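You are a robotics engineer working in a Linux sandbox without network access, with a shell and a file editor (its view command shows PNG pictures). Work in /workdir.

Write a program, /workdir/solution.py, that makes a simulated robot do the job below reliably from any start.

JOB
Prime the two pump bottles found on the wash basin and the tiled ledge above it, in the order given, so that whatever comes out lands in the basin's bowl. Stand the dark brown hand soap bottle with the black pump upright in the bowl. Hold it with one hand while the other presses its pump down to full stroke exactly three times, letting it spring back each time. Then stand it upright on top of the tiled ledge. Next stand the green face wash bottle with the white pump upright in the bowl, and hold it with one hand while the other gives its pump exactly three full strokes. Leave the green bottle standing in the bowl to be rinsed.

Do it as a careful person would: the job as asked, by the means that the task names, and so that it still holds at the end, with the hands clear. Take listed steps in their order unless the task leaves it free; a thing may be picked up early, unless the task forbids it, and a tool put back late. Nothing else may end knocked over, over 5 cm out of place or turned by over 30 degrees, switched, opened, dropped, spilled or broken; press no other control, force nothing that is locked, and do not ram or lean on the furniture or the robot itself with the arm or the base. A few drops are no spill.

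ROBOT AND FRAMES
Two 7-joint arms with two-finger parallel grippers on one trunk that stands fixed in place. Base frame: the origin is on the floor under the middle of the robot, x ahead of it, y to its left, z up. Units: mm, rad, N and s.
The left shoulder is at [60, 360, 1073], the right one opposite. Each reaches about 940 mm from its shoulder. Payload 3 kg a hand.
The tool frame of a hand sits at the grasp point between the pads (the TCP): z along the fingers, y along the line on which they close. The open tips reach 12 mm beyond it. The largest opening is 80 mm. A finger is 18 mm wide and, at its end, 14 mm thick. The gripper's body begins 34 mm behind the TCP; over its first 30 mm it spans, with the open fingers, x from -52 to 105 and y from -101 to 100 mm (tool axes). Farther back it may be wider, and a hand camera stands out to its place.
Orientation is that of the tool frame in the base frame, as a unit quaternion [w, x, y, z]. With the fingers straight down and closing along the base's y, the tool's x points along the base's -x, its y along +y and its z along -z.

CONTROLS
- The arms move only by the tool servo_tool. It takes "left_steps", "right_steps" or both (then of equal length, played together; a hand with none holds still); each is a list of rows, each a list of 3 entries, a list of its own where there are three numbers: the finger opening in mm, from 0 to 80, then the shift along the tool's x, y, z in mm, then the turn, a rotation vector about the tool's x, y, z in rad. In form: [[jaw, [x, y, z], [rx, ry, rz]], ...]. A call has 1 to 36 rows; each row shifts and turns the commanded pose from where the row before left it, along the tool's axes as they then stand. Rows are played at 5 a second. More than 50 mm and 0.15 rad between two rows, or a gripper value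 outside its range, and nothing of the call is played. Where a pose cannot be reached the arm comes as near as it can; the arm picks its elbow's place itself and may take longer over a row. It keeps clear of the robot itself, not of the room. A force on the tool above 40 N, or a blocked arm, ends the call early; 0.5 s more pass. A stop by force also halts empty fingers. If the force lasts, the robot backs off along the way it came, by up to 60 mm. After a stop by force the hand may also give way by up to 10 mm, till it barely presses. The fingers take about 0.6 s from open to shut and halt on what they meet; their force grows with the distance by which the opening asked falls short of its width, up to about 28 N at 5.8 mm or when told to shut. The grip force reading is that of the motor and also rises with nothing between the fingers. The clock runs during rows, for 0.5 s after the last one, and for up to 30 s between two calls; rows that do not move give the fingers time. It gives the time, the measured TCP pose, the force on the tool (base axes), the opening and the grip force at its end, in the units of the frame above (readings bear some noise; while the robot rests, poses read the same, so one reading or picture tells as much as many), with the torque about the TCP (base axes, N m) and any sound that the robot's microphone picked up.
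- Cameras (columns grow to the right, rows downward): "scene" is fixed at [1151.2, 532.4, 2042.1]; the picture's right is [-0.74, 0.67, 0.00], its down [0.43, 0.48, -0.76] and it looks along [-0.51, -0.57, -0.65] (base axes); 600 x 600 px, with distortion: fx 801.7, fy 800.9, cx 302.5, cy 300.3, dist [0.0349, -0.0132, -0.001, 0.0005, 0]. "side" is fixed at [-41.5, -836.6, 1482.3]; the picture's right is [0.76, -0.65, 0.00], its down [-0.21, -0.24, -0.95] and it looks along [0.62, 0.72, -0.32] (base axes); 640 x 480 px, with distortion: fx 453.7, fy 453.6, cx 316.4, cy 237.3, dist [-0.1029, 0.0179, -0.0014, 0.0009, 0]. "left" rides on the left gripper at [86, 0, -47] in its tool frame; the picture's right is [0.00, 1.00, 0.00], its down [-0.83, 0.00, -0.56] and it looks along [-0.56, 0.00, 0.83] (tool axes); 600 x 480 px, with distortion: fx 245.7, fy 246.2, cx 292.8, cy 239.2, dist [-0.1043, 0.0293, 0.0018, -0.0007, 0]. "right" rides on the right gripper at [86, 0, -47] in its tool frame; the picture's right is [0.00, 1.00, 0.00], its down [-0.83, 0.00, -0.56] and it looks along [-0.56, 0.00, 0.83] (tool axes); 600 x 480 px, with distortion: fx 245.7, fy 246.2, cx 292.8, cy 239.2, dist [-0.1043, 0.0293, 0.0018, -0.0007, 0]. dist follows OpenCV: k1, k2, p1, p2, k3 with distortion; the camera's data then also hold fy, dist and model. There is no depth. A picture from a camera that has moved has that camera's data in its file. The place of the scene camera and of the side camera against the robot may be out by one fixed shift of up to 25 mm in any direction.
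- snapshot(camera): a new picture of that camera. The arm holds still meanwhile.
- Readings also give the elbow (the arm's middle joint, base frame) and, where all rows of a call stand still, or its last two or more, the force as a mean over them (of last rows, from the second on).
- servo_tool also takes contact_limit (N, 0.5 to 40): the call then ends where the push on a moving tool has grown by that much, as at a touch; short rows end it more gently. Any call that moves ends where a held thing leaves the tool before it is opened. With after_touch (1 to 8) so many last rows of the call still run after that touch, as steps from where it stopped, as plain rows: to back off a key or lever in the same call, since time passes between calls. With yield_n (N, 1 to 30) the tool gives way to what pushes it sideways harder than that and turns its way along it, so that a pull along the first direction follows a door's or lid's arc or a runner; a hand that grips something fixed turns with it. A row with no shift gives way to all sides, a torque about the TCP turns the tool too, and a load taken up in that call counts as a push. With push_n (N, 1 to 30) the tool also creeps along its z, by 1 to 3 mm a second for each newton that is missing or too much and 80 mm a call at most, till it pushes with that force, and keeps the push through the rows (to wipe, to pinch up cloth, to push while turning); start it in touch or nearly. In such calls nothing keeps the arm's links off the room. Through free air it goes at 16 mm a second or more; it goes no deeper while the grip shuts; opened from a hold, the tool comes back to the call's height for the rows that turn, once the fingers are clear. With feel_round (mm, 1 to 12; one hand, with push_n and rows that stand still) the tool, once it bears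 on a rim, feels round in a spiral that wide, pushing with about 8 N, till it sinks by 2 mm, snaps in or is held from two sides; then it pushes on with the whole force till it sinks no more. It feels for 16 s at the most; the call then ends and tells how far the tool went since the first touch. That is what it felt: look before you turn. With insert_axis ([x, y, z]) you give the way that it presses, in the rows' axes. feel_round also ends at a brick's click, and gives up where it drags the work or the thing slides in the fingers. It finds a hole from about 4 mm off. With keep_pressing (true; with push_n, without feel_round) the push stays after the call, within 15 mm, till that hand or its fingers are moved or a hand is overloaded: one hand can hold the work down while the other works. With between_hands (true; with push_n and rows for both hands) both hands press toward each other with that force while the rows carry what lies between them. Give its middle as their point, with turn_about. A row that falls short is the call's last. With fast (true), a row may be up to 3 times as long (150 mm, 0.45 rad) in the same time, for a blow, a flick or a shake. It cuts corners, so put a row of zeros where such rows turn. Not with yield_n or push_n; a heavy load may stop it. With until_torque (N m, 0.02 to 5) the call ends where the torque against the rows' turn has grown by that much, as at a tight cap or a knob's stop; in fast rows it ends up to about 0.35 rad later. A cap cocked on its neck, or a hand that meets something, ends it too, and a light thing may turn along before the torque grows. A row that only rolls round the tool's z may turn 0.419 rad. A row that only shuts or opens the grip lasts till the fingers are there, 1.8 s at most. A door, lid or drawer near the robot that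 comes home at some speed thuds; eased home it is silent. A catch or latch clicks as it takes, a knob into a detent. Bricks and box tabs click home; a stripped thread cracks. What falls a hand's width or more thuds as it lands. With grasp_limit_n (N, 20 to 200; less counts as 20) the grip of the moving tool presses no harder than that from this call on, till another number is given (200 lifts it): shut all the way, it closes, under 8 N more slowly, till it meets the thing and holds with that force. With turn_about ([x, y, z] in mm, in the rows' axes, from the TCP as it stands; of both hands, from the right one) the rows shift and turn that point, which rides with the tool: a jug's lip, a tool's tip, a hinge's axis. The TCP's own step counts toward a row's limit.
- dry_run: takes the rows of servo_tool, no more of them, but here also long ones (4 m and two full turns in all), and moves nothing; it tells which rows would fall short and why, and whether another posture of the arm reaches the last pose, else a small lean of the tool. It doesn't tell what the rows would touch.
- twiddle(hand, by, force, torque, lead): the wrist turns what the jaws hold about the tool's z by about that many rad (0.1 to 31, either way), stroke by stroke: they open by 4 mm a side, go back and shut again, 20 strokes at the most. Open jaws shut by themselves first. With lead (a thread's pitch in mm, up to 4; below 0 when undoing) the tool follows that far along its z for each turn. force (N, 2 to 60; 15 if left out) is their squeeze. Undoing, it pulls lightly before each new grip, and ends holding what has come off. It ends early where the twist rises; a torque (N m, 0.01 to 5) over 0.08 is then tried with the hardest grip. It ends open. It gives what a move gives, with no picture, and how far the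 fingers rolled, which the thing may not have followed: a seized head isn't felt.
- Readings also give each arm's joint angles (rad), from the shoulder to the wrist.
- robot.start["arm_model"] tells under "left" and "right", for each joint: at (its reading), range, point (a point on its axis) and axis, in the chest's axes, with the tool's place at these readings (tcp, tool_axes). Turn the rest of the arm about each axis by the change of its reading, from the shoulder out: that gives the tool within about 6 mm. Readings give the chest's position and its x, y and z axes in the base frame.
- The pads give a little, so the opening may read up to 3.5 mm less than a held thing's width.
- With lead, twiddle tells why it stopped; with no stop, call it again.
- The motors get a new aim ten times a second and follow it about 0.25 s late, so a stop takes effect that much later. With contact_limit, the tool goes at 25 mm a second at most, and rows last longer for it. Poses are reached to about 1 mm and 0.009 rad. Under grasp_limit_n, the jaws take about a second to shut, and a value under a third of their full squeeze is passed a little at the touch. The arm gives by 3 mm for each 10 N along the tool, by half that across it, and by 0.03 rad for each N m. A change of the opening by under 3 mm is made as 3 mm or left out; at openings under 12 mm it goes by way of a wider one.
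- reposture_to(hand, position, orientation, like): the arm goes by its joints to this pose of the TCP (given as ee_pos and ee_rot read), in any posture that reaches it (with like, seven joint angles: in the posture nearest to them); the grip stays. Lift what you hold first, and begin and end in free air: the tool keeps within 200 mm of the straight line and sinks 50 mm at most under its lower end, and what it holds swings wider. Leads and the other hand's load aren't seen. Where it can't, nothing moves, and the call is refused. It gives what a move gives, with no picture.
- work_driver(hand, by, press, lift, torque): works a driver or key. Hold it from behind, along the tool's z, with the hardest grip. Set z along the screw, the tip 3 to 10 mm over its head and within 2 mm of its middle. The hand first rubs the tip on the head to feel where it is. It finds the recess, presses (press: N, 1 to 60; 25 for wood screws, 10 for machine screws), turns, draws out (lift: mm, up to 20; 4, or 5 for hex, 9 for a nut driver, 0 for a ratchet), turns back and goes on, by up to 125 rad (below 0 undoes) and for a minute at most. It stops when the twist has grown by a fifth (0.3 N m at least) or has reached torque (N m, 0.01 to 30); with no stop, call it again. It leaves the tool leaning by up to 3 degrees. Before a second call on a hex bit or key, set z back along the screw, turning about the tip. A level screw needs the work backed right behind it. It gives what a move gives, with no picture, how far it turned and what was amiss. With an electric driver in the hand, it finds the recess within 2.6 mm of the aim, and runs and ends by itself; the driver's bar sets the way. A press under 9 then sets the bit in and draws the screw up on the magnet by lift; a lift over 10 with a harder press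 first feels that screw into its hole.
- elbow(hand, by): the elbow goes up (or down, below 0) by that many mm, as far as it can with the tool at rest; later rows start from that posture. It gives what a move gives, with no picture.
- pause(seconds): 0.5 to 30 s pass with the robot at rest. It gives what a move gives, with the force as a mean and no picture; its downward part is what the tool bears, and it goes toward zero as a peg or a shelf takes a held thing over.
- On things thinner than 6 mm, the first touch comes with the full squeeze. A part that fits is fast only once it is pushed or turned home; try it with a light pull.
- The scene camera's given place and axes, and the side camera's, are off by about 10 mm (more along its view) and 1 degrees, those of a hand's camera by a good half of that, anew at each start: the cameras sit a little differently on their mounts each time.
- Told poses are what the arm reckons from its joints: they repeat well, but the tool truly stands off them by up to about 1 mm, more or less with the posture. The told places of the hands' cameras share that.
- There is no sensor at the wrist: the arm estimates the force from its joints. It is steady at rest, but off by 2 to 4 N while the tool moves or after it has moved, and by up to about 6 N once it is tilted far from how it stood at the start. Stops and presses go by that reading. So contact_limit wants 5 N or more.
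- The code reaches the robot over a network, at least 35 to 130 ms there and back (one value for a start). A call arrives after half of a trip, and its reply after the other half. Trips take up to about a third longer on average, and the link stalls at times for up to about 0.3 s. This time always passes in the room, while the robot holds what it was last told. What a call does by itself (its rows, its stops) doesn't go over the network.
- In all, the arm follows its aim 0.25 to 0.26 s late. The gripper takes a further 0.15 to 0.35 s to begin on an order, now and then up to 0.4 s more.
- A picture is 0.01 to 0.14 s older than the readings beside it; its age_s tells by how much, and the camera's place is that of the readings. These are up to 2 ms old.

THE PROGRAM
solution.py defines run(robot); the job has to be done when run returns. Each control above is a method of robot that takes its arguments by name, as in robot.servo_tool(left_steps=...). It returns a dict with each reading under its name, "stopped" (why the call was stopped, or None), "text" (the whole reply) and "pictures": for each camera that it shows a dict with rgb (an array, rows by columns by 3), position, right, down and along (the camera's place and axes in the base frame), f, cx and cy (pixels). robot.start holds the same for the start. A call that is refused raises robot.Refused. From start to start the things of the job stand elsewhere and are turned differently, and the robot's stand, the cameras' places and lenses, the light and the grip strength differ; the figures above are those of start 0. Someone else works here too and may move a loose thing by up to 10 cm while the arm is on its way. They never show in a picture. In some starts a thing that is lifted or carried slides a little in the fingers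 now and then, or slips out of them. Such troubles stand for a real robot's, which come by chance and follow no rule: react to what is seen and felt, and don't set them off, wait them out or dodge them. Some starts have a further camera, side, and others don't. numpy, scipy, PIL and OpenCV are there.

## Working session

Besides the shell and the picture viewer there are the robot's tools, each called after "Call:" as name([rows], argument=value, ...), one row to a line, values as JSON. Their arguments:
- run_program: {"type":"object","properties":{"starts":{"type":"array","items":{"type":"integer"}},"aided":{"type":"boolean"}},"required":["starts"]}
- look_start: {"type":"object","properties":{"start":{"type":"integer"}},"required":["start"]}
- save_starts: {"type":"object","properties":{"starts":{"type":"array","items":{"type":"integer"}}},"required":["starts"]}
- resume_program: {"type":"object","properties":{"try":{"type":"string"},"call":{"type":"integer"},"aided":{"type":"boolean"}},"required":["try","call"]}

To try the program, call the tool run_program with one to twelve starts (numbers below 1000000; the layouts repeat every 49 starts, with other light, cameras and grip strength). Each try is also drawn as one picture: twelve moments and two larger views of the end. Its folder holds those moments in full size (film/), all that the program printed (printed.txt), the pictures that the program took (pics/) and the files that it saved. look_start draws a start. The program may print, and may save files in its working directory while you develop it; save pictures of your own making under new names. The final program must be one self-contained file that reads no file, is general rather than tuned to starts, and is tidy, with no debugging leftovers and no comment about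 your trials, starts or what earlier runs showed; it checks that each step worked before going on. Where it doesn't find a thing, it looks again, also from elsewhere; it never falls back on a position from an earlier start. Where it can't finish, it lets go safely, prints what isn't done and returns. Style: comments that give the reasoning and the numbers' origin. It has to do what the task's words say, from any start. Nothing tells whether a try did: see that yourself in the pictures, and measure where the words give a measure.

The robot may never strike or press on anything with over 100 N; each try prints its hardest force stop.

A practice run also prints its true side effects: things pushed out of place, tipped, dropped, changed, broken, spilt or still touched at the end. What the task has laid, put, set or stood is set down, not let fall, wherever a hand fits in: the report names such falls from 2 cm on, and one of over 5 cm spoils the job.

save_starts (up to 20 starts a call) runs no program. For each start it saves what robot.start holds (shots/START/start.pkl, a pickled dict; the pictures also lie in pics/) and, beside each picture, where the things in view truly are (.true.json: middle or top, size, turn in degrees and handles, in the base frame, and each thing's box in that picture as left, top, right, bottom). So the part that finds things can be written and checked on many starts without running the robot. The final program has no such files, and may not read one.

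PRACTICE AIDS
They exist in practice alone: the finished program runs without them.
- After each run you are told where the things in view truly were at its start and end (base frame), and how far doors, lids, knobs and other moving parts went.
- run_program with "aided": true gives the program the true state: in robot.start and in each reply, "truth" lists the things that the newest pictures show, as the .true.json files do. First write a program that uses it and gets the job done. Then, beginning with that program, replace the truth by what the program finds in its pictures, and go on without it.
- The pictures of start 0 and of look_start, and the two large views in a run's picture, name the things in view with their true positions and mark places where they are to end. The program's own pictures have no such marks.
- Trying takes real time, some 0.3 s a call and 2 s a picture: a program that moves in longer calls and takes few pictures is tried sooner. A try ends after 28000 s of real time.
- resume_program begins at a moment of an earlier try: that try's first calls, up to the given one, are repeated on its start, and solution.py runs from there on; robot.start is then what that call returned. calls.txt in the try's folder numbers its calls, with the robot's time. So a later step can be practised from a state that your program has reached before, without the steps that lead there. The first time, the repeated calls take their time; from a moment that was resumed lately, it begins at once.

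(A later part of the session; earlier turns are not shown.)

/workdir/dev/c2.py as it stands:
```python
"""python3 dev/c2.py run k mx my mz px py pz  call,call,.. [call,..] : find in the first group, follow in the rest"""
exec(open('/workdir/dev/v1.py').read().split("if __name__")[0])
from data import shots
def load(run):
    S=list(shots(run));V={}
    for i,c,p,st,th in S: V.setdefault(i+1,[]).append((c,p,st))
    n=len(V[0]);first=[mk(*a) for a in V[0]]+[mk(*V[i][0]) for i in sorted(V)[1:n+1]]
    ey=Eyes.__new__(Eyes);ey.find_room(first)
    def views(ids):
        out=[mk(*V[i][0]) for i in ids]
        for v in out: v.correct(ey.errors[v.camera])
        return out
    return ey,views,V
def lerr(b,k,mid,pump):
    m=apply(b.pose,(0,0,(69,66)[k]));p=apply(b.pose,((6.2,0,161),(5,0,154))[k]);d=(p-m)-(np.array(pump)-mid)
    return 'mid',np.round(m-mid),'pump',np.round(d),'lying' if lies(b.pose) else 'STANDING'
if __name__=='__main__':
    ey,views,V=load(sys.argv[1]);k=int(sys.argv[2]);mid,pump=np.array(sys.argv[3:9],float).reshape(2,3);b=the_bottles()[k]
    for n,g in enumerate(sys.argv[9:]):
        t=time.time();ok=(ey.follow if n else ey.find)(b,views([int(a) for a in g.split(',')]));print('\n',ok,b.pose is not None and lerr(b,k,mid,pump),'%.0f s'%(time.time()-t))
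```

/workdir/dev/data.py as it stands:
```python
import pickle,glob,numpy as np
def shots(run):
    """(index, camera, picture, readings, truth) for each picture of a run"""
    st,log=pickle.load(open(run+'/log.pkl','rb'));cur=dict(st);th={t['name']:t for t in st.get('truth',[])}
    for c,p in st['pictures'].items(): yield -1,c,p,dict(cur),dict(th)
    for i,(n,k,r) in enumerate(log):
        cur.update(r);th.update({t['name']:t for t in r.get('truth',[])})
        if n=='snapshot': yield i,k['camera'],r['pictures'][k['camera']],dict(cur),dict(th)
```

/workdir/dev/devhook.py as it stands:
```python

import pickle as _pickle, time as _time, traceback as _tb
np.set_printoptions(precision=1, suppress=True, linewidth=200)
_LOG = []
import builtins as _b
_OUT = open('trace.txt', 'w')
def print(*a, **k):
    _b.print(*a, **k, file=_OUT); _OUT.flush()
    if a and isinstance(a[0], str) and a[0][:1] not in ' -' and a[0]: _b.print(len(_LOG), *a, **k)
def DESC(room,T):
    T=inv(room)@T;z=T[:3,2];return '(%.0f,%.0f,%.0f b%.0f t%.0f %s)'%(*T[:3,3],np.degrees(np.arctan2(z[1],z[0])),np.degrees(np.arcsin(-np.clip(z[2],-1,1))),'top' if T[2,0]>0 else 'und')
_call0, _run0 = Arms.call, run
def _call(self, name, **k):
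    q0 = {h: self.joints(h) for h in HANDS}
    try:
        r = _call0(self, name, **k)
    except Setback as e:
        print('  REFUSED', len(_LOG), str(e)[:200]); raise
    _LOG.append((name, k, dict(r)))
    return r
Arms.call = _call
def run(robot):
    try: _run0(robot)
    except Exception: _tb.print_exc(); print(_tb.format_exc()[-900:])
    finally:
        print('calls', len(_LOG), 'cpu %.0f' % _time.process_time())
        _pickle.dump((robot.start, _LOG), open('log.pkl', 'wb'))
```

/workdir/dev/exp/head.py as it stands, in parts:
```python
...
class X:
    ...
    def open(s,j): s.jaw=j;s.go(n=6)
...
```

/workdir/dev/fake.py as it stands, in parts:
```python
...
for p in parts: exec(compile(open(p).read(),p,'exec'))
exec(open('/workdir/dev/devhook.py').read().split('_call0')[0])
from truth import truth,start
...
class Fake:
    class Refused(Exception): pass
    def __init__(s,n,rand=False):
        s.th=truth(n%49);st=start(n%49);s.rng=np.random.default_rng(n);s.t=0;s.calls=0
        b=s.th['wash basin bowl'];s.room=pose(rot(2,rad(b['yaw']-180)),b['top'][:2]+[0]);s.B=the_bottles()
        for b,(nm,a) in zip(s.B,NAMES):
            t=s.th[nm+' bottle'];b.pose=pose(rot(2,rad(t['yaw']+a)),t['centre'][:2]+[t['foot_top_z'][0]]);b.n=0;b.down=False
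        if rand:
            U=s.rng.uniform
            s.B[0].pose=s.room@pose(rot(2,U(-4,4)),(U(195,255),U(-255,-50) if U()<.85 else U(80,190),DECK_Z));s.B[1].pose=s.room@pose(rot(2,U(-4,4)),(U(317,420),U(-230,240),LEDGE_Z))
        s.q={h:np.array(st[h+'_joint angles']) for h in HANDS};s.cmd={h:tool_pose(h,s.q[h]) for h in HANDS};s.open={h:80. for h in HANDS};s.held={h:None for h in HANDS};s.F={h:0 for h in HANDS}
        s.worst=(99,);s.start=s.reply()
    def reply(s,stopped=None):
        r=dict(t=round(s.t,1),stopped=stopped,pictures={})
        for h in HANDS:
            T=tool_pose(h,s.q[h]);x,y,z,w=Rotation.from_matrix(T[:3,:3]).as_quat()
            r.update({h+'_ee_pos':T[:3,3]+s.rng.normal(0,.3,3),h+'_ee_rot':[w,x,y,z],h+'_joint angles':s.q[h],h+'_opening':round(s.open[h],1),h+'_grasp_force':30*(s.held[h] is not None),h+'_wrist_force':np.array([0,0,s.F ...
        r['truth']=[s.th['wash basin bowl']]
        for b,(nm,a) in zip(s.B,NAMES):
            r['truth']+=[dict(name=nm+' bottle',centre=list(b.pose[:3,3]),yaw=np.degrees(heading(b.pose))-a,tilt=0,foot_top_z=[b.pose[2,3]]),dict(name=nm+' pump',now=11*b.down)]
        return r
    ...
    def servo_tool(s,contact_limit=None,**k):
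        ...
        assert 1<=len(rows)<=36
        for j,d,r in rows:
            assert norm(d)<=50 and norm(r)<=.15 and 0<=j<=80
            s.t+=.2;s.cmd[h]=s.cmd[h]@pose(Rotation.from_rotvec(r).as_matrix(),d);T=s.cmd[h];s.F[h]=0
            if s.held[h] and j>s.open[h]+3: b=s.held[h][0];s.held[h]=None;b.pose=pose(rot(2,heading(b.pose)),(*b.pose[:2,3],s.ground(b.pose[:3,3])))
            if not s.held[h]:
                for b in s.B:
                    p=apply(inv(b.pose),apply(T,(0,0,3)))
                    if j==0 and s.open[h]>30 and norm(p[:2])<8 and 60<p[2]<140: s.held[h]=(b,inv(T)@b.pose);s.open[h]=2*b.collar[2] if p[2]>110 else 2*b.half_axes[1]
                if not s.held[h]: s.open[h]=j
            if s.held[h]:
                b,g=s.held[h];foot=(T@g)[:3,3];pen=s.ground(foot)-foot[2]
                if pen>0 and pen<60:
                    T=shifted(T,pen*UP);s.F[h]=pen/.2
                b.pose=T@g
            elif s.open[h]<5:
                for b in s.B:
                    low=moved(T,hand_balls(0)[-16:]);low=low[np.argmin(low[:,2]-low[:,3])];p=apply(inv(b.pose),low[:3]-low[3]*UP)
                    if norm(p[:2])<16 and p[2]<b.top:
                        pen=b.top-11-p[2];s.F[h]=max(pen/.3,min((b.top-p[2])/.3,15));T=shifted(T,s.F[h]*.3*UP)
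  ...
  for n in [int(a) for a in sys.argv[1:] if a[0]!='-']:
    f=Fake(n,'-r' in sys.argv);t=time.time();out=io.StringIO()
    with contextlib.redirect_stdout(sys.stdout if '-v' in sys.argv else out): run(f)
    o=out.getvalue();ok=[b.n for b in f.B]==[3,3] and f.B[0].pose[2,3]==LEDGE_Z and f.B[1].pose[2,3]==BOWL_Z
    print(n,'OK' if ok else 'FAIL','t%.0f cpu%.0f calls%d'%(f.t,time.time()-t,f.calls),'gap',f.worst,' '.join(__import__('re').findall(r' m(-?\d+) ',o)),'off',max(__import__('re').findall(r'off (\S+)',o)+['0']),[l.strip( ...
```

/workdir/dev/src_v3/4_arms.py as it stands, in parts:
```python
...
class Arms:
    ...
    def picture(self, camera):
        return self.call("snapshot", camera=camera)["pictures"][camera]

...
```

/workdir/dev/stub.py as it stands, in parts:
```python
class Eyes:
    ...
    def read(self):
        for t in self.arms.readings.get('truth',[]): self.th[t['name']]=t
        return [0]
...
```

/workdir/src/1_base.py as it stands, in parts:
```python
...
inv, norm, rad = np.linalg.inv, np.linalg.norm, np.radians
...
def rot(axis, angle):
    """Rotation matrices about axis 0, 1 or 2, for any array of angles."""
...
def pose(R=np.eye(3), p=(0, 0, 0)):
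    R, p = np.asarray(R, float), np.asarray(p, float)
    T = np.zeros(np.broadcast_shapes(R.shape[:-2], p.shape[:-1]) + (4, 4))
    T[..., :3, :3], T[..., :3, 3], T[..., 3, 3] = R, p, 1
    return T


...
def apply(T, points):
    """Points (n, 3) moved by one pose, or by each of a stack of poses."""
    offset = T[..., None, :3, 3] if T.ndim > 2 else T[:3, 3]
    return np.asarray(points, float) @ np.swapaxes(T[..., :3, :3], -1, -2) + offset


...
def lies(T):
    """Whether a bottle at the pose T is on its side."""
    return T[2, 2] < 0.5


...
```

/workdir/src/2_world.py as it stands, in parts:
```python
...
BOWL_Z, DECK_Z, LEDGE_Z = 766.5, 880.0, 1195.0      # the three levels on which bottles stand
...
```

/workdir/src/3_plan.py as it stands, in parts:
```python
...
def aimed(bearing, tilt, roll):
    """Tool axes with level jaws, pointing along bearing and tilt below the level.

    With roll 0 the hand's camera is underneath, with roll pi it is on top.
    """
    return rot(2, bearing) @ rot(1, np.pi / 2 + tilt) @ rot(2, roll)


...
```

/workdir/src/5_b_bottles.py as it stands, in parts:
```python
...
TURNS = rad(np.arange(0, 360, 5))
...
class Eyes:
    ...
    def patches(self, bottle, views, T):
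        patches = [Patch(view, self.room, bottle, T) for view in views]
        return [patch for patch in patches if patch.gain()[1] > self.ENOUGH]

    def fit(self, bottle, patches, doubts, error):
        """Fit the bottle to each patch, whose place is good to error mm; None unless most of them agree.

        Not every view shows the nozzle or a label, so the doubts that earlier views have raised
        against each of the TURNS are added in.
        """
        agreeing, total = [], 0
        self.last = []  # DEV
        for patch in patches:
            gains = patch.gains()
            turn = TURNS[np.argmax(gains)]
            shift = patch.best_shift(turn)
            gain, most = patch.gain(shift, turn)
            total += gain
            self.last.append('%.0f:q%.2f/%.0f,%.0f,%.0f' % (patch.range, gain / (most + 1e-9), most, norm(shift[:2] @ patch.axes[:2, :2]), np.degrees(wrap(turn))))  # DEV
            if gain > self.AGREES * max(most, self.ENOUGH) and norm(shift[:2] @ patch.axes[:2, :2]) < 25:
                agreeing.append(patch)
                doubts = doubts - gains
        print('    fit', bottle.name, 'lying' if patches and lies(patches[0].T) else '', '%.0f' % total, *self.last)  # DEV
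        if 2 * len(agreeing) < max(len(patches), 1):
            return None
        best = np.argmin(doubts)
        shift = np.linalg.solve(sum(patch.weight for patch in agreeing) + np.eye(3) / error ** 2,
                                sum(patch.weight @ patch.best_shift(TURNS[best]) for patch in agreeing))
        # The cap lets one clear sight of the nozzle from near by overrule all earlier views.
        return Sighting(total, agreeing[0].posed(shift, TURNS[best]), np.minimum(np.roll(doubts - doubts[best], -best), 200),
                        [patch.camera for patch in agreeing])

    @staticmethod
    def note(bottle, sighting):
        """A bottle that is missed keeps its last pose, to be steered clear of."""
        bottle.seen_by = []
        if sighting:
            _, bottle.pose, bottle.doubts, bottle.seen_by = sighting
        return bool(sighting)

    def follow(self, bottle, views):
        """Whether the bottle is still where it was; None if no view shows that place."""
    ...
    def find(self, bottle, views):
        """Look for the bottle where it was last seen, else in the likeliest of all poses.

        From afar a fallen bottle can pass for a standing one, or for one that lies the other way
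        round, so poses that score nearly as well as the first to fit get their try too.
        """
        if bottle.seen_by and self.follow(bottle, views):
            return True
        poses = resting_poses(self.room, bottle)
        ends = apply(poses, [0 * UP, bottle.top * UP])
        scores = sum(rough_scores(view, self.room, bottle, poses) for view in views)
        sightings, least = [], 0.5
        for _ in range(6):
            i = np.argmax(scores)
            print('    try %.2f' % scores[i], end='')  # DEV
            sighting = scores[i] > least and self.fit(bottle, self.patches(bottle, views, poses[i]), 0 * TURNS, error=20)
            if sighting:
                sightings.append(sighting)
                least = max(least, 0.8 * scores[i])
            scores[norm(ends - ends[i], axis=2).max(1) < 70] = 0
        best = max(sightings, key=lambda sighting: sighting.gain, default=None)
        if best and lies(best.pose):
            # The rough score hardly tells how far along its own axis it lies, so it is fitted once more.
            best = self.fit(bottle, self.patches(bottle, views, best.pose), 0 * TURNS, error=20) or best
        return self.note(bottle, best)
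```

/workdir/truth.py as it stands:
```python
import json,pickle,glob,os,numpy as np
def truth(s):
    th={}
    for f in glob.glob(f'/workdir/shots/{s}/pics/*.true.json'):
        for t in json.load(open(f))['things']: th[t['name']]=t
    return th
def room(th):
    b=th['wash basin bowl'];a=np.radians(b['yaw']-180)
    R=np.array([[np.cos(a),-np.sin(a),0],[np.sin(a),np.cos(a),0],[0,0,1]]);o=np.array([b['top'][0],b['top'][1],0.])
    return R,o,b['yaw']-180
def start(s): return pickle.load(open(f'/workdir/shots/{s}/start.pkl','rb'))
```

```bash
cd /workdir; cat runs/017_start207/trace.txt | cut -c1-220
```

```text
  room [('sc', 64, 0), ('si', 64, 0), ('le', 63, 16), ('ri', 56, 16)]
    try 1.68    fit hand soap  4316 664:q0.87/3001,11,-80 659:q1.02/1659,12,-45
    try 1.50    fit hand soap lying -58 1186:q0.12/1928,19,55 799:q-0.55/1187,9,-165 859:q0.33/1079,1,-115
    try 1.42    fit hand soap lying -161 1179:q-0.14/1062,19,5 640:q2.64/0,168,125 1084:q-0.04/392,14,35
    try 1.41    fit hand soap lying -128 1205:q0.09/1983,14,-180 777:q-0.57/1267,24,70 862:q0.39/1071,7,-15
    try 1.38    fit hand soap lying -220 1184:q-0.14/1538,54,160 634:q0.00/0,189,25 1086:q0.01/315,31,-165
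    try 1.32      TRUTH hand soap [755.0, -142.0, 1264.0] tilt 0 err [ 1.3 -2.1  0. ] pump [0.6 0.  0. ]
    try 2.37    fit face wash lying 3850 1205:q1.07/1731,5,-130 766:q1.27/638,5,-135 864:q1.14/1045,5,-125
    try 2.12    fit face wash lying 3424 1185:q0.79/1961,6,35 794:q1.10/677,5,135 870:q0.94/1207,16,15
    try 1.93    fit face wash lying 3397 1195:q0.79/1980,49,35 775:q1.11/655,50,135 858:q0.93/1196,40,0
    try 1.69    try 1.54    try 1.52    fit face wash lying 3854 1204:q1.07/1737,1,0 768:q1.22/667,2,0 865:q1.13/1045,5,5
      TRUTH face wash [404.0, 108.0, 797.0] tilt 90 err [-4.5 -3.9  1.5] pump [ 1.   0.7 -0.8]
  room [('sc', 65, 0), ('si', 63, 0), ('le', 63, 16), ('ri', 56, 16), ('le', 62, 16), ('ri', 57, 16), ('sc', 65, 0), ('si', 62, 0)]
    try 1.68    fit hand soap  4314 664:q0.88/2995,12,-80 658:q1.02/1650,12,-45
    try 1.51    fit hand soap lying -13 1186:q0.13/1920,19,55 799:q-0.51/1195,15,-145 858:q0.33/1072,1,-115
    try 1.42    fit hand soap lying -153 1179:q-0.13/1052,18,15 640:q0.00/0,198,-115 1084:q-0.04/392,14,35
    try 1.41    fit hand soap lying 597 1205:q0.09/1982,13,-180 777:q0.00/0,219,70 862:q0.39/1069,7,-10
    try 1.37    fit hand soap lying -213 1184:q-0.14/1549,52,160 634:q0.00/0,189,25 1085:q0.02/332,28,-165
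    try 1.31      TRUTH hand soap [755.0, -142.0, 1264.0] tilt 0 err [ 0.5 -2.   0. ] pump [0.6 0.  0. ]
    try 2.37    fit face wash lying 3853 1205:q1.07/1737,5,-130 766:q1.27/636,4,-135 864:q1.13/1046,5,-125
    try 2.13    fit face wash lying 3425 1185:q0.79/1968,6,35 794:q1.11/674,4,135 870:q0.95/1191,16,25
    try 1.93    fit face wash lying 3398 1195:q1.05/1498,50,130 775:q1.10/659,50,135 858:q0.92/1200,41,10
    try 1.70    try 1.56    try 1.52    fit face wash lying 3854 1204:q1.07/1737,1,0 767:q1.21/670,2,0 865:q1.13/1048,4,5
      TRUTH face wash [404.0, 108.0, 797.0] tilt 90 err [-5.  -3.6  1.5] pump [ 1.1  0.9 -0.8]
    fit hand soap  4342 666:q1.01/1684,2,30 674:q0.86/3082,3,0
      TRUTH hand soap [755.0, -142.0, 1264.0] tilt 0 err [ 1.  -2.3  0. ] pump [0.6 0.  0. ]
    fit face wash lying 3843 767:q1.21/670,2,0 865:q1.16/1015,3,0 1204:q1.07/1731,1,0
      TRUTH face wash [404.0, 108.0, 797.0] tilt 90 err [-4.9 -3.6  1.5] pump [ 1.1  0.8 -0.8]
  SPARE
-- move face wash right m101 (-23,-41,804 b-111 t82 top) (341,-4,1274 b48 t-0 top) 294.3
  stage right off 0.02 merit 59
    fit face wash lying 4382 257:q1.01/2497,3,-5 1204:q1.07/1740,1,0
      TRUTH face wash [404.0, 108.0, 797.0] tilt 90 err [-3.7 -0.9  1.5] pump [ 1.2  1.  -0.8]
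    fit face wash lying 3147 154:q0.99/3194,2,-5
      TRUTH face wash [404.0, 108.0, 797.0] tilt 90 err [-2.2  0.   1.5] pump [ 0.9  0.5 -0.8]
    fit face wash lying 2818 111:q0.97/2899,1,-5
      TRUTH face wash [404.0, 108.0, 797.0] tilt 90 err [-2.7  0.2  1.5] pump [ 0.6 -0.4 -0.8]
  grip right 80.0 63.2 22.0 [-0.1, -0.3, 0.6] [2.2 3.6 0. ]
  lifted 63.2
  leg 63.2  leg 62.2  down stopped in row 18 (r 4.3 61.9
  stands? sank -0.1 5.8
  sunk None -2.4
    fit face wash  3241 155:q1.03/3160,3,0
      TRUTH face wash [757.0, 154.0, 1261.0] tilt 0 err [0.8 1.4 0. ] pump [0. 0. 0.]
    fit hand soap  4339 665:q1.02/1691,2,35 674:q0.85/3080,3,0
      TRUTH hand soap [755.0, -142.0, 1264.0] tilt 0 err [ 1.1 -2.5  0. ] pump [0.6 0.  0. ]
    fit face wash  2234 837:q1.15/717,2,0 894:q1.10/1278,5,0
      TRUTH face wash [757.0, 154.0, 1261.0] tilt 0 err [0.5 0.4 0. ] pump [0. 0. 0.]
-- move face wash left m118 (345,3,1321 b-10 t30 und) (-28,57,892 b-130 t30 und) 394.1
  stage left off 0.04 merit 60
    fit face wash  5603 232:q1.04/4043,2,0 893:q1.10/1281,4,0
      TRUTH face wash [757.0, 154.0, 1261.0] tilt 0 err [ 2.5 -1.   0. ] pump [0. 0. 0.]
    fit face wash  5887 179:q1.02/5763,0,0
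      TRUTH face wash [757.0, 154.0, 1261.0] tilt 0 err [ 2.7 -1.2  0. ] pump [0. 0. 0.]
    fit face wash  6719 124:q1.00/6739,1,0
      TRUTH face wash [757.0, 154.0, 1261.0] tilt 0 err [-0.1  0.1  0. ] pump [0. 0. 0.]
  grip left 58.0 28.7 21.9 [-2.2, 2.6, 1.5] [-0.7 -0.3  0. ]
  lifted 28.7
  leg 28.7  leg 28.6  down stopped in row 19 (l 0.8 28.6
    fit face wash  5764 178:q1.00/5745,2,0
      TRUTH face wash [380.0, 206.0, 833.0] tilt 0 err [-1.5  1.4 -0.5] pump [0.7 0.5 0. ]
    fit hand soap  4423 664:q1.01/1777,1,35 674:q0.85/3083,2,0
      TRUTH hand soap [755.0, -142.0, 1264.0] tilt 0 err [ 0.8 -1.9  0. ] pump [0.6 0.  0. ]
    fit face wash  2411 891:q0.97/906,2,-95 1226:q1.11/1382,2,0
      TRUTH face wash [380.0, 206.0, 833.0] tilt 0 err [-1.5  0.5 -0.5] pump [0.7 0.5 0. ]
-- prime right m138 (-31,53,892 b110 t10 und) (-32,55,928 b90 t90 und) 460.2
  stage right off 0.02 merit 51
    fit face wash  2051 151:q1.02/2007,1,-120
      TRUTH face wash [380.0, 206.0, 833.0] tilt 0 err [-0.  -0.6 -0.5] pump [0.7 0.5 0. ]
    fit face wash  4797 140:q1.00/4780,0,0
      TRUTH face wash [380.0, 206.0, 833.0] tilt 0 err [ 0.2  0.1 -0.5] pump [0.7 0.5 0. ]
    fit face wash  5249 90:q0.98/5345,0,0
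      TRUTH face wash [380.0, 206.0, 833.0] tilt 0 err [ 0.   0.8 -0.5] pump [0.7 0.5 0. ]
  grip right 58 28.6 22.1 [3.3, 2.2, 2.7] [1.6 0.3 0. ]
  stage left off 0.01 merit 53
    push 18.0 -0.1     push 23.9 -0.1 
    push 21.1 0.0     push 27.3 0.0 
    push 16.4 -0.2     push 22.8 -0.3 
    fit hand soap  4288 664:q1.01/1625,2,45 674:q0.86/3080,3,0
      TRUTH hand soap [755.0, -142.0, 1264.0] tilt 0 err [ 1.3 -2.4  0. ] pump [0.6 0.  0. ]
    fit face wash  2431 890:q0.99/911,1,-95 1225:q1.11/1384,3,0
      TRUTH face wash [380.0, 205.0, 833.0] tilt 0 err [-0.5  0.7 -0.5] pump [-0.3 -0.5  0. ]
calls 109 cpu 71
```

View /workdir/runs/017_start207/film.png

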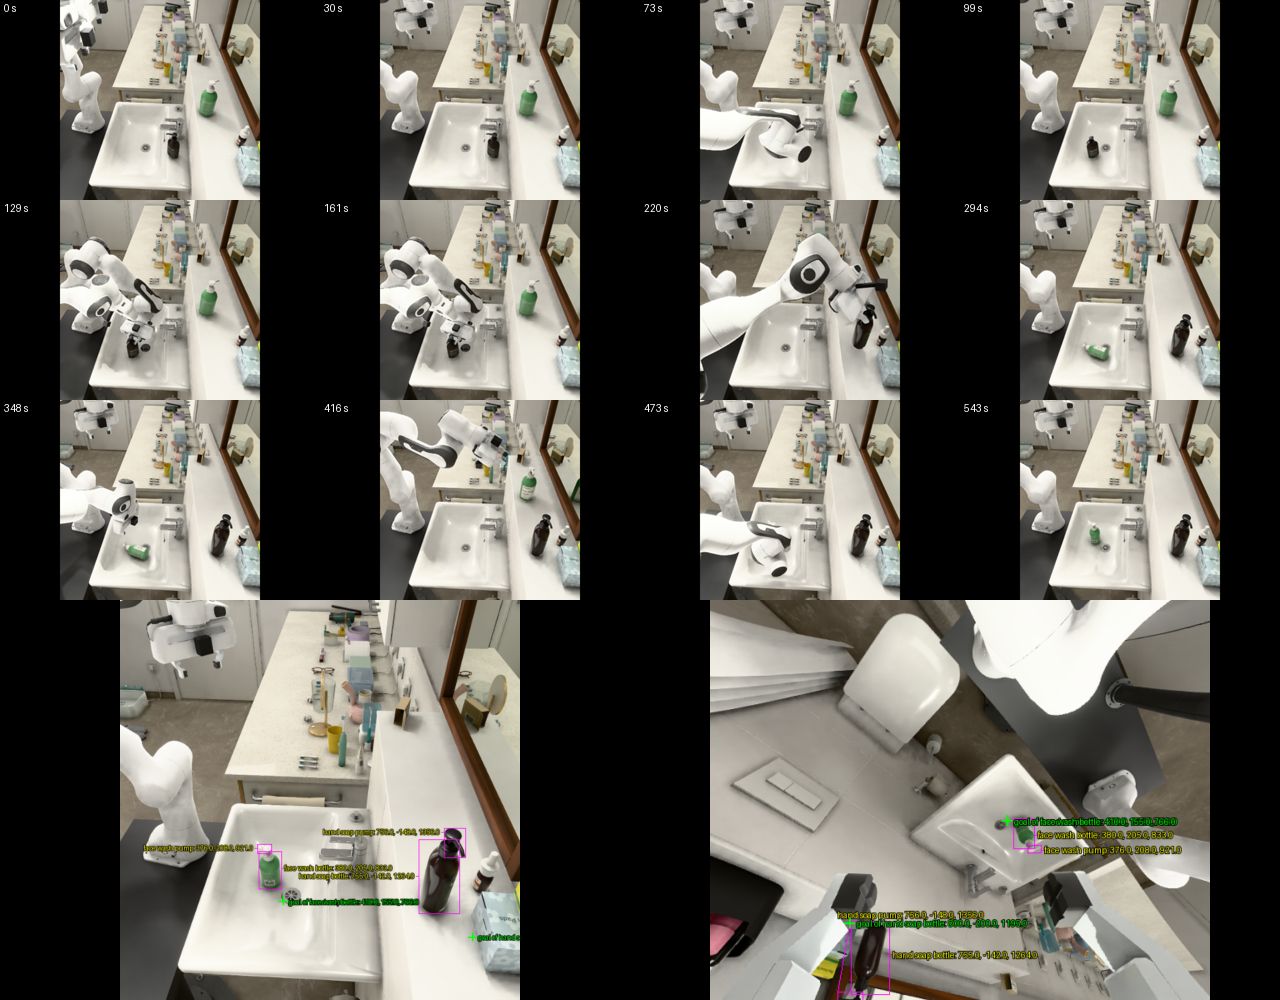

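Call:
resume_program(try="014_start200", call=146, aided=true)

```text
start 200: the program ran to its end; ended at 541 s after 126 calls; force stops 0; side effects: none; picture: runs/018_start200/film.png
truly, at the start (base frame, mm): hand soap bottle middle [606.0, 64.0, 949.0], turned -43.0 degrees; wash basin bowl top [360.0, 255.0, 766.0], turned 180.0 degrees; hand soap pump middle [600.0, 65.0, 1041.0], slid to -0.0 (shut 0.0, open 11.0); tiled ledge top [750.0, -100.0, 1195.0], turned 180.0 degrees; face wash bottle middle [723.0, 93.0, 1261.0], turned 53.0 degrees; face wash pump middle [727.0, 89.0, 1349.0], slid to -0.0 (shut 0.0, open 11.0)
truly, at the end (base frame, mm): hand soap bottle middle [704.0, 283.0, 1264.0], turned -75.0 degrees; wash basin bowl top [360.0, 255.0, 766.0], turned 180.0 degrees; hand soap pump middle [699.0, 287.0, 1356.0], slid to -0.0 (shut 0.0, open 11.0); tiled ledge top [750.0, -100.0, 1195.0], turned 180.0 degrees; face wash bottle middle [331.0, 309.0, 833.0], turned 137.0 degrees; face wash pump middle [335.0, 313.0, 921.0], slid to -0.0 (shut 0.0, open 11.0)
truly, parts that move: hand soap pump slides from 0 (shut) to 11 (open) mm: -0 at the start, -0 to 11 on the way, -0 at the end; face wash pump slides from 0 (shut) to 11 (open) mm: -0 at the start, -0 to 11 on the way, -0 at the end; basin tap lever turns from 0 (shut) to 24 (open) degrees: -0 at the start, -0 to -0 on the way, -0 at the end; basin tap collar turns from -45 (shut) to 45 (open) degrees: 0 at the start, 0 to 0 on the way, 0 at the end; full flush key slides from 0 (shut) to 5 (open) mm: -0 at the start, -0 to -0 on the way, -0 at the end; short flush key slides from 0 (shut) to 5 (open) mm: -0 at the start, -0 to -0 on the way, -0 at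 the end
16 Setback: the hand soap bottle isn't as it seemed from afar
122 calls 122 cpu 69
```

```bash
cd /workdir; grep -v "try 1\|try 0" runs/018_start200/trace.txt | cut -c1-200 | head -70
```

```text
  room [('sc', 60, 0), ('si', 47, 0), ('le', 58, 16), ('ri', 48, 16)]
    try 3.28    fit hand soap lying 5509 1248:q0.87/2233,8,135 1147:q0.82/1719,15,135 704:q0.73/1904,20,-45 996:q0.76/1003,6,140
    try 3.16    fit hand soap lying 5455 1293:q0.93/2351,24,135 1216:q0.72/1232,17,105 704:q0.93/1913,26,95 1057:q0.80/759,23,90
    try 3.06    fit hand soap lying 6456 1240:q0.99/2370,52,140 1135:q0.88/1681,22,135 704:q0.95/1810,72,100 985:q0.91/979,34,-35
    try 2.71    fit hand soap lying 4725 1293:q0.86/2237,70,-90 1216:q0.77/1040,37,50 703:q0.82/1757,76,-45 1057:q0.84/679,56,55
    try 2.53    try 2.46    fit hand soap lying 5505 1255:q0.87/2234,14,0 1155:q0.85/1682,21,0 701:q0.73/1863,10,-165 1003:q0.77/999,16,10
      TRUTH hand soap [395.0, 327.0, 792.0] tilt 89 err [ -5.1 -16.9  -1. ] pump [ -56.  -175.2    1.4]
    try 3.68    fit face wash  7470 796:q1.04/2294,4,-35 1002:q1.05/2054,8,-35 660:q1.07/1553,1,-45 783:q1.08/1153,5,-35
    try 2.54    try 2.51    try 2.46    try 2.20    try 2.20      TRUTH face wash [723.0, 93.0, 1261.0] tilt 0 err [0.1 0.4 0. ] pump [0.1 1.1 0. ]
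  room [('sc', 60, 0), ('si', 47, 0), ('le', 58, 16), ('ri', 48, 16), ('le', 58, 16), ('ri', 48, 16), ('sc', 59, 0), ('si', 47, 0)]
    try 3.29    fit hand soap lying 5513 1247:q0.87/2240,10,135 1147:q0.82/1716,15,135 704:q0.73/1904,19,135 996:q0.76/1002,5,140
    try 3.16    fit hand soap lying 5453 1292:q0.93/2353,24,135 1216:q0.73/1215,18,115 704:q0.93/1919,25,100 1058:q0.85/712,20,-10
    try 3.06    fit hand soap lying 6456 1239:q1.00/2358,51,145 1135:q0.88/1680,21,135 704:q0.95/1812,72,100 986:q0.91/981,34,145
    try 2.72    fit hand soap lying 4712 1285:q0.90/2257,60,90 1204:q0.82/1122,30,-135 702:q0.61/1823,20,160 1047:q0.87/748,52,60
    try 2.52    try 2.46    fit hand soap lying 5491 1254:q0.87/2248,13,0 1156:q0.85/1678,20,0 701:q0.72/1889,7,-180 1004:q0.95/806,8,90
      TRUTH hand soap [395.0, 327.0, 792.0] tilt 89 err [ -4.3 -15.8  -1. ] pump [ -56.7 -175.     1.4]
    try 3.70    fit face wash  7450 794:q1.06/2240,5,-40 1002:q1.05/2055,8,-35 659:q1.07/1555,2,-45 783:q1.01/1226,3,-20
    try 2.57    try 2.51    try 2.42    try 2.17    try 2.17      TRUTH face wash [723.0, 93.0, 1261.0] tilt 0 err [ 0.2 -0.3  0. ] pump [-0.2  0.8  0. ]
    fit hand soap lying 5512 701:q0.72/1896,7,-175 1005:q0.78/997,18,10 1255:q0.87/2234,12,0 1157:q0.86/1670,21,0
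      TRUTH hand soap [395.0, 327.0, 792.0] tilt 89 err [ -5.  -16.5  -1. ] pump [ -55.1 -175.4    1.4]
    fit face wash  7458 663:q1.07/1564,2,-5 782:q1.09/1140,2,5 792:q1.06/2230,2,0 1001:q1.05/2058,3,5
      TRUTH face wash [723.0, 93.0, 1261.0] tilt 0 err [0.1 0.4 0. ] pump [0.1 1.1 0. ]
-- move hand soap right m61 (27,47,797 b35 t77 und) (354,-299,1272 b-7 t10 top) 285.9
  stage right off 0.02 merit 51
    fit hand soap lying 5116 228:q0.55/5798,9,-165 1255:q0.85/2247,11,0
      TRUTH hand soap [395.0, 327.0, 792.0] tilt 89 err [ -4.  -17.2  -1. ] pump [ -53.8 -175.7    1.4]
    fit hand soap lying 3706 162:q0.59/6269,4,0
Setback: the hand soap bottle isn't as it seemed from afar
    try 3.25    fit hand soap lying 5519 704:q0.74/1901,20,-45 994:q0.96/793,6,-135 1247:q0.87/2234,8,135 1147:q0.83/1703,15,135
    try 3.19    fit hand soap lying 4912 700:q0.91/1900,35,100 1067:q0.87/599,28,0 1304:q0.88/2175,32,135 1228:q0.68/1106,22,105
    try 3.07    fit hand soap lying 6513 701:q0.95/1874,44,100 1004:q0.89/990,17,-35 1255:q0.98/2389,28,145 1158:q0.89/1702,7,135
    try 2.72    fit hand soap lying 4709 703:q0.82/1762,74,135 1055:q0.87/655,57,50 1292:q0.86/2213,72,-90 1216:q0.80/1013,38,45
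    try 2.61    fit hand soap lying 6399 702:q0.95/1781,75,100 982:q0.90/973,38,-35 1240:q0.99/2366,57,140 1132:q0.89/1677,25,135
    try 2.53    fit hand soap lying 6419 701:q0.94/1892,24,-35 1021:q0.86/999,4,-170 1267:q0.97/2414,10,5 1177:q0.85/1677,4,-15
      TRUTH hand soap [395.0, 327.0, 792.0] tilt 89 err [-0.9 -3.4 -1. ] pump [-3.   1.1  0.1]
    fit face wash  7478 663:q1.07/1566,2,-10 782:q1.06/1192,2,5 793:q1.03/2301,2,0 1001:q1.05/2056,4,0
      TRUTH face wash [723.0, 93.0, 1261.0] tilt 0 err [0.2 0.5 0. ] pump [0.1 1.1 0. ]
-- move hand soap right m72 (36,74,797 b-22 t82 top) (339,18,1271 b22 t-0 top) 334.3
  stage right off 0.04 merit 51
    fit hand soap lying 7904 220:q0.89/6135,6,-10 1280:q1.01/2408,10,30
      TRUTH hand soap [395.0, 327.0, 792.0] tilt 89 err [-0.9  3.8 -1. ] pump [-1.   0.4  0.1]
    fit hand soap lying 5944 160:q0.89/6700,2,0
      TRUTH hand soap [395.0, 327.0, 792.0] tilt 89 err [ 0.5  3.4 -1. ] pump [-0.8  0.4  0.1]
    fit hand soap lying 5602 119:q0.95/5872,2,0
      TRUTH hand soap [395.0, 327.0, 792.0] tilt 89 err [ 0.7  1.4 -1. ] pump [-0.4  0.2  0.1]
  grip right 80.0 67.9 33.6 [-1.6, 1.0, 1.0] [2.  4.6 0. ]
  lifted 67.9
  leg 67.9  leg 67.9  down stopped in row 18 (r 2.5 67.9
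    fit hand soap  6302 163:q0.90/6994,7,-15
      TRUTH hand soap [704.0, 283.0, 1264.0] tilt 0 err [-1.2  0.   0. ] pump [-0.4 -0.9  0. ]
    fit hand soap  5391 905:q0.98/766,3,155 933:q0.97/2815,4,-15 1132:q0.83/2302,5,-15
      TRUTH hand soap [704.0, 283.0, 1264.0] tilt 0 err [ 0.2 -1.5  0. ] pump [-0.1 -0.5  0. ]
    fit face wash  7514 663:q1.07/1569,2,-10 782:q1.06/1187,2,5 793:q1.04/2300,2,0 1001:q1.03/2115,3,5
      TRUTH face wash [723.0, 93.0, 1261.0] tilt 0 err [0.1 0.6 0. ] pump [0.1 1.1 0. ]
-- move face wash right m111 (360,-164,1321 b25 t30 und) (-29,53,892 b110 t30 und) 398.1
  stage right off 0.03 merit 60
    fit face wash  8891 260:q1.03/4201,1,0 793:q1.04/2300,2,0 1001:q1.03/2115,3,5
      TRUTH face wash [723.0, 93.0, 1261.0] tilt 0 err [ 1.  -0.3  0. ] pump [0.1 1.1 0. ]
    fit face wash  6378 168:q1.01/6288,0,5
      TRUTH face wash [723.0, 93.0, 1261.0] tilt 0 err [ 1.2 -0.1  0. ] pump [0.1 1.1 0. ]
    fit face wash  7396 116:q0.99/7439,0,0
      TRUTH face wash [723.0, 93.0, 1261.0] tilt 0 err [ 0.6 -0.8  0. ] pump [0.1 1.1 0. ]
  grip right 58.0 28.5 33.5 [-2.1, 0.5, 1.8] [ 0.5 -1.4  0. ]
  lifted 28.5
  leg 28.5  leg 28.5  down stopped in row 20 (r 0.5 28.5
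    fit face wash  6311 167:q1.00/6283,0,0
      TRUTH face wash [331.0, 309.0, 833.0] tilt 0 err [-0.3  2.2 -0.5] pump [ 0.2 -0.2  0. ]
    fit hand soap  5388 905:q1.00/746,1,160 932:q0.97/2815,3,-10 1131:q0.84/2281,3,-10
      TRUTH hand soap [704.0, 283.0, 1264.0] tilt 0 err [ 0.6 -2.1  0. ] pump [0.6 0.4 0. ]
    fit face wash  5381 630:q1.17/622,2,0 968:q1.11/893,4,-5 1228:q1.07/1604,3,0 1124:q1.06/1835,5,-10
```

View /workdir/runs/018_start200/film.png

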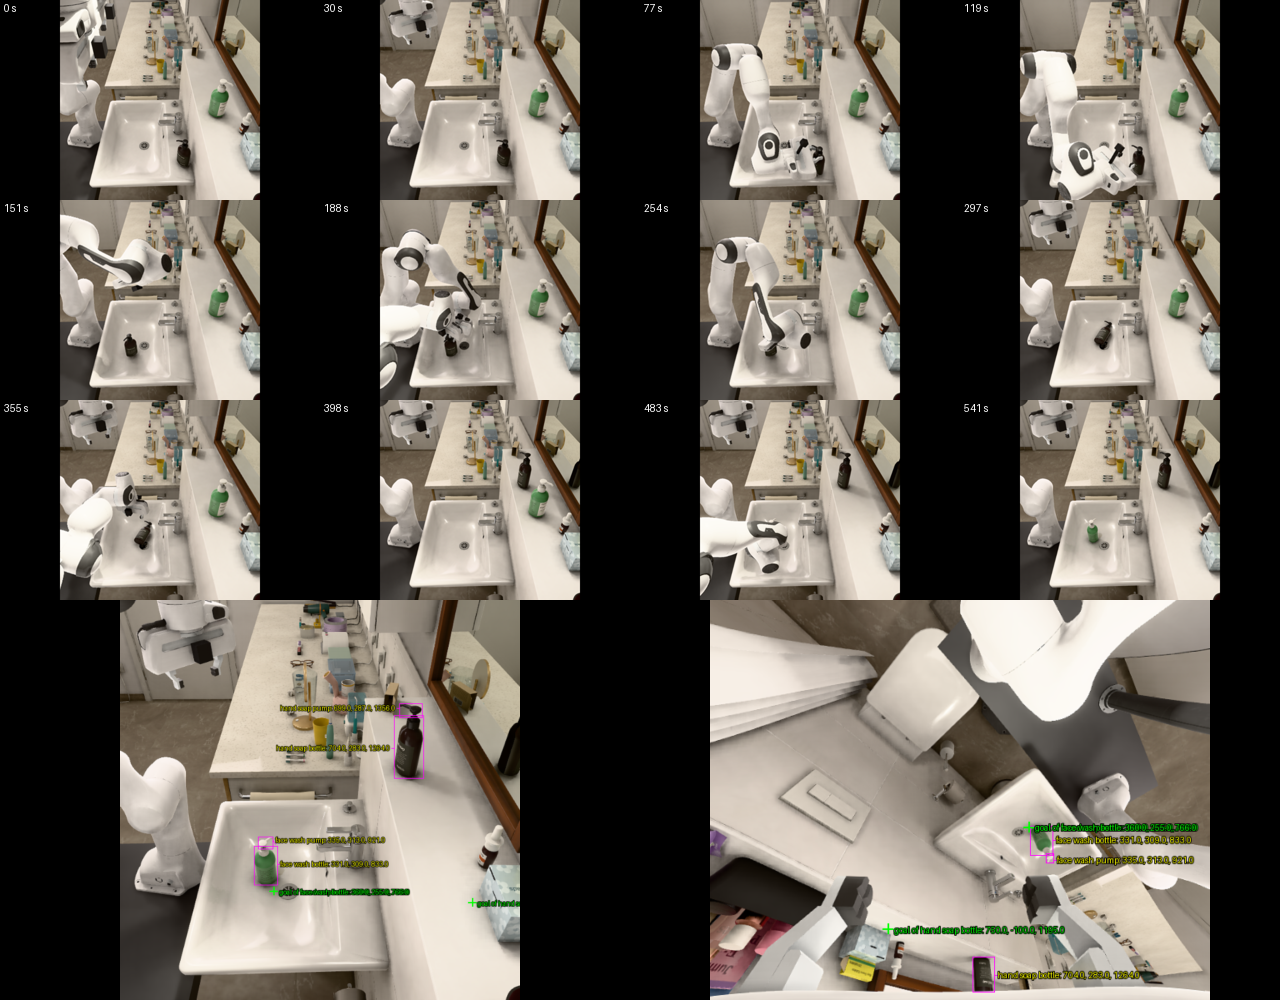

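```bash
cd /workdir; python3 - <<'E'
p='src/5_b_bottles.py';s=open(p).read()
old=s[s.index("        best = max(sightings"):]
s=s.replace(old,"        return self.note(bottle, max(sightings, key=lambda sighting: sighting.gain, default=None))\n")
s=s.replace("""            sighting = scores[i] > least and self.fit(bottle, self.patches(bottle, views, poses[i]), 0 * TURNS, error=20)
""","""            sighting = scores[i] > least and self.fit_near(bottle, views, poses[i])
""")
s=s.replace("""norm(shift[:2] @ patch.axes[:2, :2]) < 25:""","""norm(shift[:2] @ patch.axes[:2, :2]) < max(error, 25):""")
s=s.replace('''    @staticmethod
    def note(''','''    def fit_near(self, bottle, views, T):
        """The rough score tells only to half a length where a fallen bottle's ends are, so that is fitted twice."""
        for error in (80, 20) if lies(T) else (20,):
            sighting = self.fit(bottle, self.patches(bottle, views, T), 0 * TURNS, error)
            if not sighting:
                return None
            T = sighting.pose
        return sighting

    @staticmethod
    def note(''')
open(p,'w').write(s)
E
python3 - <<'E'
import pickle
for r in ('017_start207','018_start200'):
    st,log=pickle.load(open(f'/workdir/runs/{r}/log.pkl','rb'))
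    print([(t['name'],t['centre']) for t in log[0][2]['truth'] if 'pump' in t['name'] or 'bottle' in t['name']])
E
```

```text
[('hand soap bottle', [755.0, -142.0, 1264.0]), ('hand soap pump', [756.0, -148.0, 1356.0]), ('face wash bottle', [404.0, 108.0, 797.0]), ('face wash pump', [322.0, 142.0, 801.0])]
[('hand soap bottle', [395.0, 327.0, 792.0]), ('hand soap pump', [428.0, 413.0, 795.0]), ('face wash bottle', [723.0, 93.0, 1261.0]), ('face wash pump', [727.0, 89.0, 1349.0])]
```

```bash
cd /workdir; export OMP_NUM_THREADS=1; (python3 dev/c2.py runs/014_start200 0 395 327 792 428 413 795 147,148,149,150 154 | cut -c1-200) ; python3 dev/c2.py runs/016_start207 1 404 108 797 322 142 801 133,134,135,136 | cut -c1-200
```

```text
  room [('sc', 65, 0), ('ri', 69, 11), ('le', 70, 12), ('si', 33, 0), ('le', 60, 16), ('ri', 49, 15), ('sc', 64, 0), ('si', 48, 0)]
    try 3.26    fit hand soap lying 5510 701:q0.74/1904,18,-45 995:q0.98/793,13,-135 1249:q0.87/2237,16,135 1156:q0.81/1717,13,135
    fit hand soap lying 5533 700:q0.73/1891,6,-180 1005:q0.79/998,16,10 1256:q0.86/2254,14,0 1167:q0.86/1674,18,0
    try 3.21    fit hand soap lying 5044 699:q0.93/1909,34,95 1068:q0.90/610,27,0 1304:q0.88/2160,31,135 1236:q0.71/1147,19,105
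    fit hand soap lying 6240 699:q0.95/1904,2,-25 1040:q0.81/959,8,0 1283:q0.97/2427,13,25 1206:q0.82/1576,3,-5
    try 3.09    fit hand soap lying 6571 701:q0.97/1872,45,100 1006:q0.92/990,17,-35 1256:q0.97/2399,29,140 1168:q0.89/1705,10,135
    fit hand soap lying 6309 699:q0.95/1903,5,-35 1037:q0.84/961,6,0 1280:q0.97/2436,11,5 1202:q0.83/1609,1,-25
    try 2.76    fit hand soap lying 4898 700:q0.84/1750,73,135 1057:q0.87/685,54,55 1295:q0.86/2184,71,90 1224:q0.83/1150,34,-135
    fit hand soap lying 5518 700:q0.74/1896,13,15 999:q0.97/800,12,-80 1253:q0.85/2272,16,-175 1160:q0.83/1699,16,-170
    try 2.64    fit hand soap lying 5660 716:q0.79/1938,56,-45 966:q0.81/986,34,135 1219:q0.92/2174,44,135 1124:q0.78/1701,31,135
    fit hand soap lying 5525 701:q0.73/1901,12,-180 999:q0.97/800,9,90 1252:q0.87/2227,17,0 1160:q0.83/1698,15,0
    try 2.56
 True ('mid', array([-1., -2., -1.]), 'pump', array([-3.,  1.,  0.]), 'lying') 12 s
    fit hand soap lying 3159 373:q0.84/3751,2,0

 True ('mid', array([-3., -3., -1.]), 'pump', array([ 0., -0.,  0.]), 'lying') 0 s
  room [('sc', 70, 0), ('ri', 68, 16), ('le', 79, 16), ('si', 64, 0), ('le', 63, 16), ('ri', 54, 16), ('sc', 70, 0), ('si', 62, 0)]
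    try 2.32    fit face wash lying 3854 765:q1.26/641,4,-135 867:q1.13/1051,9,-125 1205:q1.07/1742,5,-130
    fit face wash lying 3849 767:q1.19/678,3,0 867:q1.13/1049,6,5 1204:q1.07/1727,2,0
    try 2.16    fit face wash lying 3420 793:q1.10/674,3,135 873:q0.93/1220,18,0 1185:q0.79/1966,5,35
    fit face wash lying 3405 793:q1.04/710,4,0 868:q0.93/1204,11,-135 1183:q1.05/1477,4,0
    try 2.00    fit face wash lying 3306 774:q1.14/559,50,160 860:q0.93/1194,41,0 1195:q0.79/1980,49,35
    fit face wash lying 3389 793:q1.05/703,8,100 865:q0.94/1180,6,-15 1182:q0.79/1951,6,5
    try 1.57    try 1.53    try 1.49
 True ('mid', array([-4., -1.,  2.]), 'pump', array([ 1.,  1., -1.]), 'lying') 6 s
```

```bash
cd /workdir; cat > dev/stub.py <<'E'

class Eyes:
    def __init__(self, arms):
        self.arms=arms;self.th={};self.room=None
        self.first_views=self.read()
    def read(self):
        for t in self.arms.readings.get('truth',[]): self.th[t['name']]=t
        return [0]
    def views(self,*cams):
        for c in cams or ['scene']: self.arms.picture(c)
        return self.read()
    def find_room(self,views):
        b=self.th['wash basin bowl'];self.room=pose(rot(2,rad(b['yaw']-180)),b['top'][:2]+[0]);return True
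    def true(self,bottle):
        return self.th[bottle.name+' bottle']['pose'].copy()
    def follow(self,bottle,views):
        T=self.true(bottle)
        if bottle.pose is None or norm((T-bottle.pose)[:3,3])>25 or lies(T)!=lies(bottle.pose): bottle.seen_by=[];return False
        bottle.pose=T;return True
    def find(self,bottle,views):
        bottle.pose=self.true(bottle);return True
E
python3 - <<'E'
p='/workdir/dev/fake.py';s=open(p).read()
s=s.replace("def __init__(s,n,rand=False):","def __init__(s,n,rand=False,slip=False):")
s=s.replace("s.worst=(99,);","s.slip=int(s.rng.integers(0,3)) if slip else -1;s.grips=0;s.heldcalls=0;s.worst=(99,);")
s=s.replace("tilt=0,foot_top_z","pose=b.pose,tilt=0,foot_top_z")
s=s.replace("s.held[h]=(b,inv(T)@b.pose);s.open[h]=2*b.collar[2] if p[2]>110 else 2*b.half_axes[1]","s.held[h]=(b,inv(T)@b.pose);s.open[h]=2*b.collar[2] if p[2]>110 else 2*b.half_axes[0 if lies(b.pose) else 1];s.lifted=b.pose.copy()")
s=s.replace("""            if s.held[h]:
                b,g=s.held[h];foot""","""            if s.held[h] and s.slip>=0 and s.lifted is not None and norm((s.held[h][0].pose-s.lifted)[:3,3])>100:
                s.lifted=None;s.slip-=1
                if s.slip<0:
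                    b=s.held[h][0];s.held[h]=None;s.open[h]=0;U=s.rng.uniform
                    while True:
                        spin=-b.long_axis+s.rng.choice([-1,1])*np.pi/2 if b.half_axes[0]!=b.half_axes[1] else s.rng.choice([-1,1])*U(.9,np.pi)
                        P=pose(aimed(U(-4,4),0,spin),(U(-70,70),U(-115,115),BOWL_Z+b.half_axes[1]))@pose(p=(0,0,-60))
                        e=apply(P,[(0,0,0),(0,0,100),(0,0,b.top)])
                        if (np.abs(e[:2,0])<85).all() and (np.abs(e[:2,1])<130).all() and abs(e[2,0])<115 and abs(e[2,1])<175: break
                    b.pose=s.room@P;s.fell=(b.name[:4],np.round(e[0,:2]),np.round(e[2,:2]));return s.reply('the held thing left the tool')
            if s.held[h]:
                b,g=s.held[h];foot""")
s=s.replace("Fake(n,'-r' in sys.argv)","Fake(n,'-r' in sys.argv,'-s' in sys.argv)")
s=s.replace("l[:3] in('Try','Not')","l[:3] in('Set','Not','Giv')").replace("'gap',f.worst,","'gap',f.worst,getattr(f,'fell',''),")
s=s.replace("exec(open('/workdir/dev/devhook.py').read().split('_call0')[0])","exec(open('/workdir/dev/devhook.py').read().split('_call0')[0]);print=_b.print")
open(p,'w').write(s)
E
export OMP_NUM_THREADS=1; (timeout 560 python3 dev/fake.py -s 0 2 4 6 8 10 > /tmp/f1.txt 2>&1 &) ; timeout 560 python3 dev/fake.py -s 1 3 5 7 9 11 > /tmp/f2.txt 2>&1; sleep 5; cat /tmp/f1.txt /tmp/f2.txt | cut -c1-400
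```

```text
0 OK t381 cpu101 calls155 gap (5.3, 152) ('face', array([-31.,  85.]), array([ 86., -24.])) 129 143 121 122 105 129 131 off 0.29 ['Setback: the right hand stayed 126 mm short: the held thing left the t', 'Setback: the right hand stayed 17 mm short: None', 'SPARE']
2 OK t373 cpu102 calls156 gap (2.8, 130) ('face', array([59., 89.]), array([-101.,   80.])) 109 143 121 112 95 125 139 off 0.06 ['Setback: the left hand stayed 199 mm short: the held thing left the to', 'Setback: the left hand stayed 14 mm short: None', 'SPARE']
4 OK t377 cpu78 calls156 gap (4.1, 61) ('face', array([-32.,   1.]), array([ 47., 140.])) 99 140 115 110 111 113 134 off 0.16 ['Setback: the right hand stayed 220 mm short: the held thing left the t', 'SPARE']
6 OK t340 cpu68 calls137 gap (6.3, 74) ('hand', array([ 9., 29.]), array([  20., -139.])) 129 144 130 98 77 139 off 0.09 ['Setback: the right hand stayed 463 mm short: the held thing left the t', 'Setback: the right hand stayed 15 mm short: None']
8 OK t396 cpu126 calls161 gap (4.6, 118) ('face', array([74., 28.]), array([-81.,  68.])) 122 143 127 123 104 99 122 143 off 0.20 ['Setback: the left arm strays from the posture that was foreseen', 'Setback: the right hand stayed 278 mm short: the held thing left the t', 'Setback: the right hand stayed 13 mm short: None', 'SPARE', 'Setback: the right arm strays from the posture that was foreseen',
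1 OK t337 cpu54 calls142 gap (5.9, 63) ('hand', array([-26., 115.]), array([-59., -49.])) 125 135 124 89 101 136 off 0.10 ['Setback: the right hand stayed 399 mm short: the held thing left the t', 'Setback: the right hand stayed 15 mm short: None', 'Setback: the right arm strays from the posture that was foreseen']
3 OK t329 cpu73 calls139 gap (4.1, 20) ('face', array([-77., 107.]), array([52., 12.])) 117 145 131 126 68 125 off 0.16 ['Setback: the left hand stayed 284 mm short: the held thing left the to', 'Setback: the left hand stayed 16 mm short: None']
5 OK t468 cpu147 calls193 gap (3.1, 48) ('hand', array([61., 18.]), array([-90., -57.])) 62 63 63 87 78 136 130 125 140 off 0.13 ['SPARE', 'SPARE', 'SPARE', 'Setback: the left hand stayed 230 mm short: the held thing left the to', 'Setback: the left hand stayed 15 mm short: None']
7 OK t332 cpu66 calls139 gap (5.3, 63) ('face', array([54., 91.]), array([-31., -45.])) 118 131 117 101 62 132 off 0.27 ['Setback: the left hand stayed 125 mm short: the held thing left the to']
9 OK t378 cpu65 calls157 gap (5.6, 12) ('hand', array([ 71., -57.]), array([-95., -37.])) 115 138 117 92 119 115 130 off 0.40 ['Setback: the left hand stayed 435 mm short: the held thing left the to', 'Setback: the left hand stayed 15 mm short: None', 'SPARE']
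11 OK t383 cpu111 calls155 gap (5.9, 25) ('hand', array([37., 19.]), array([  21., -148.])) 124 98 129 143 129 112 142 off 0.12 ['Setback: the right hand stayed 152 mm short: the held thing left the t', 'Setback: the right hand stayed 14 mm short: None', 'SPARE']
```

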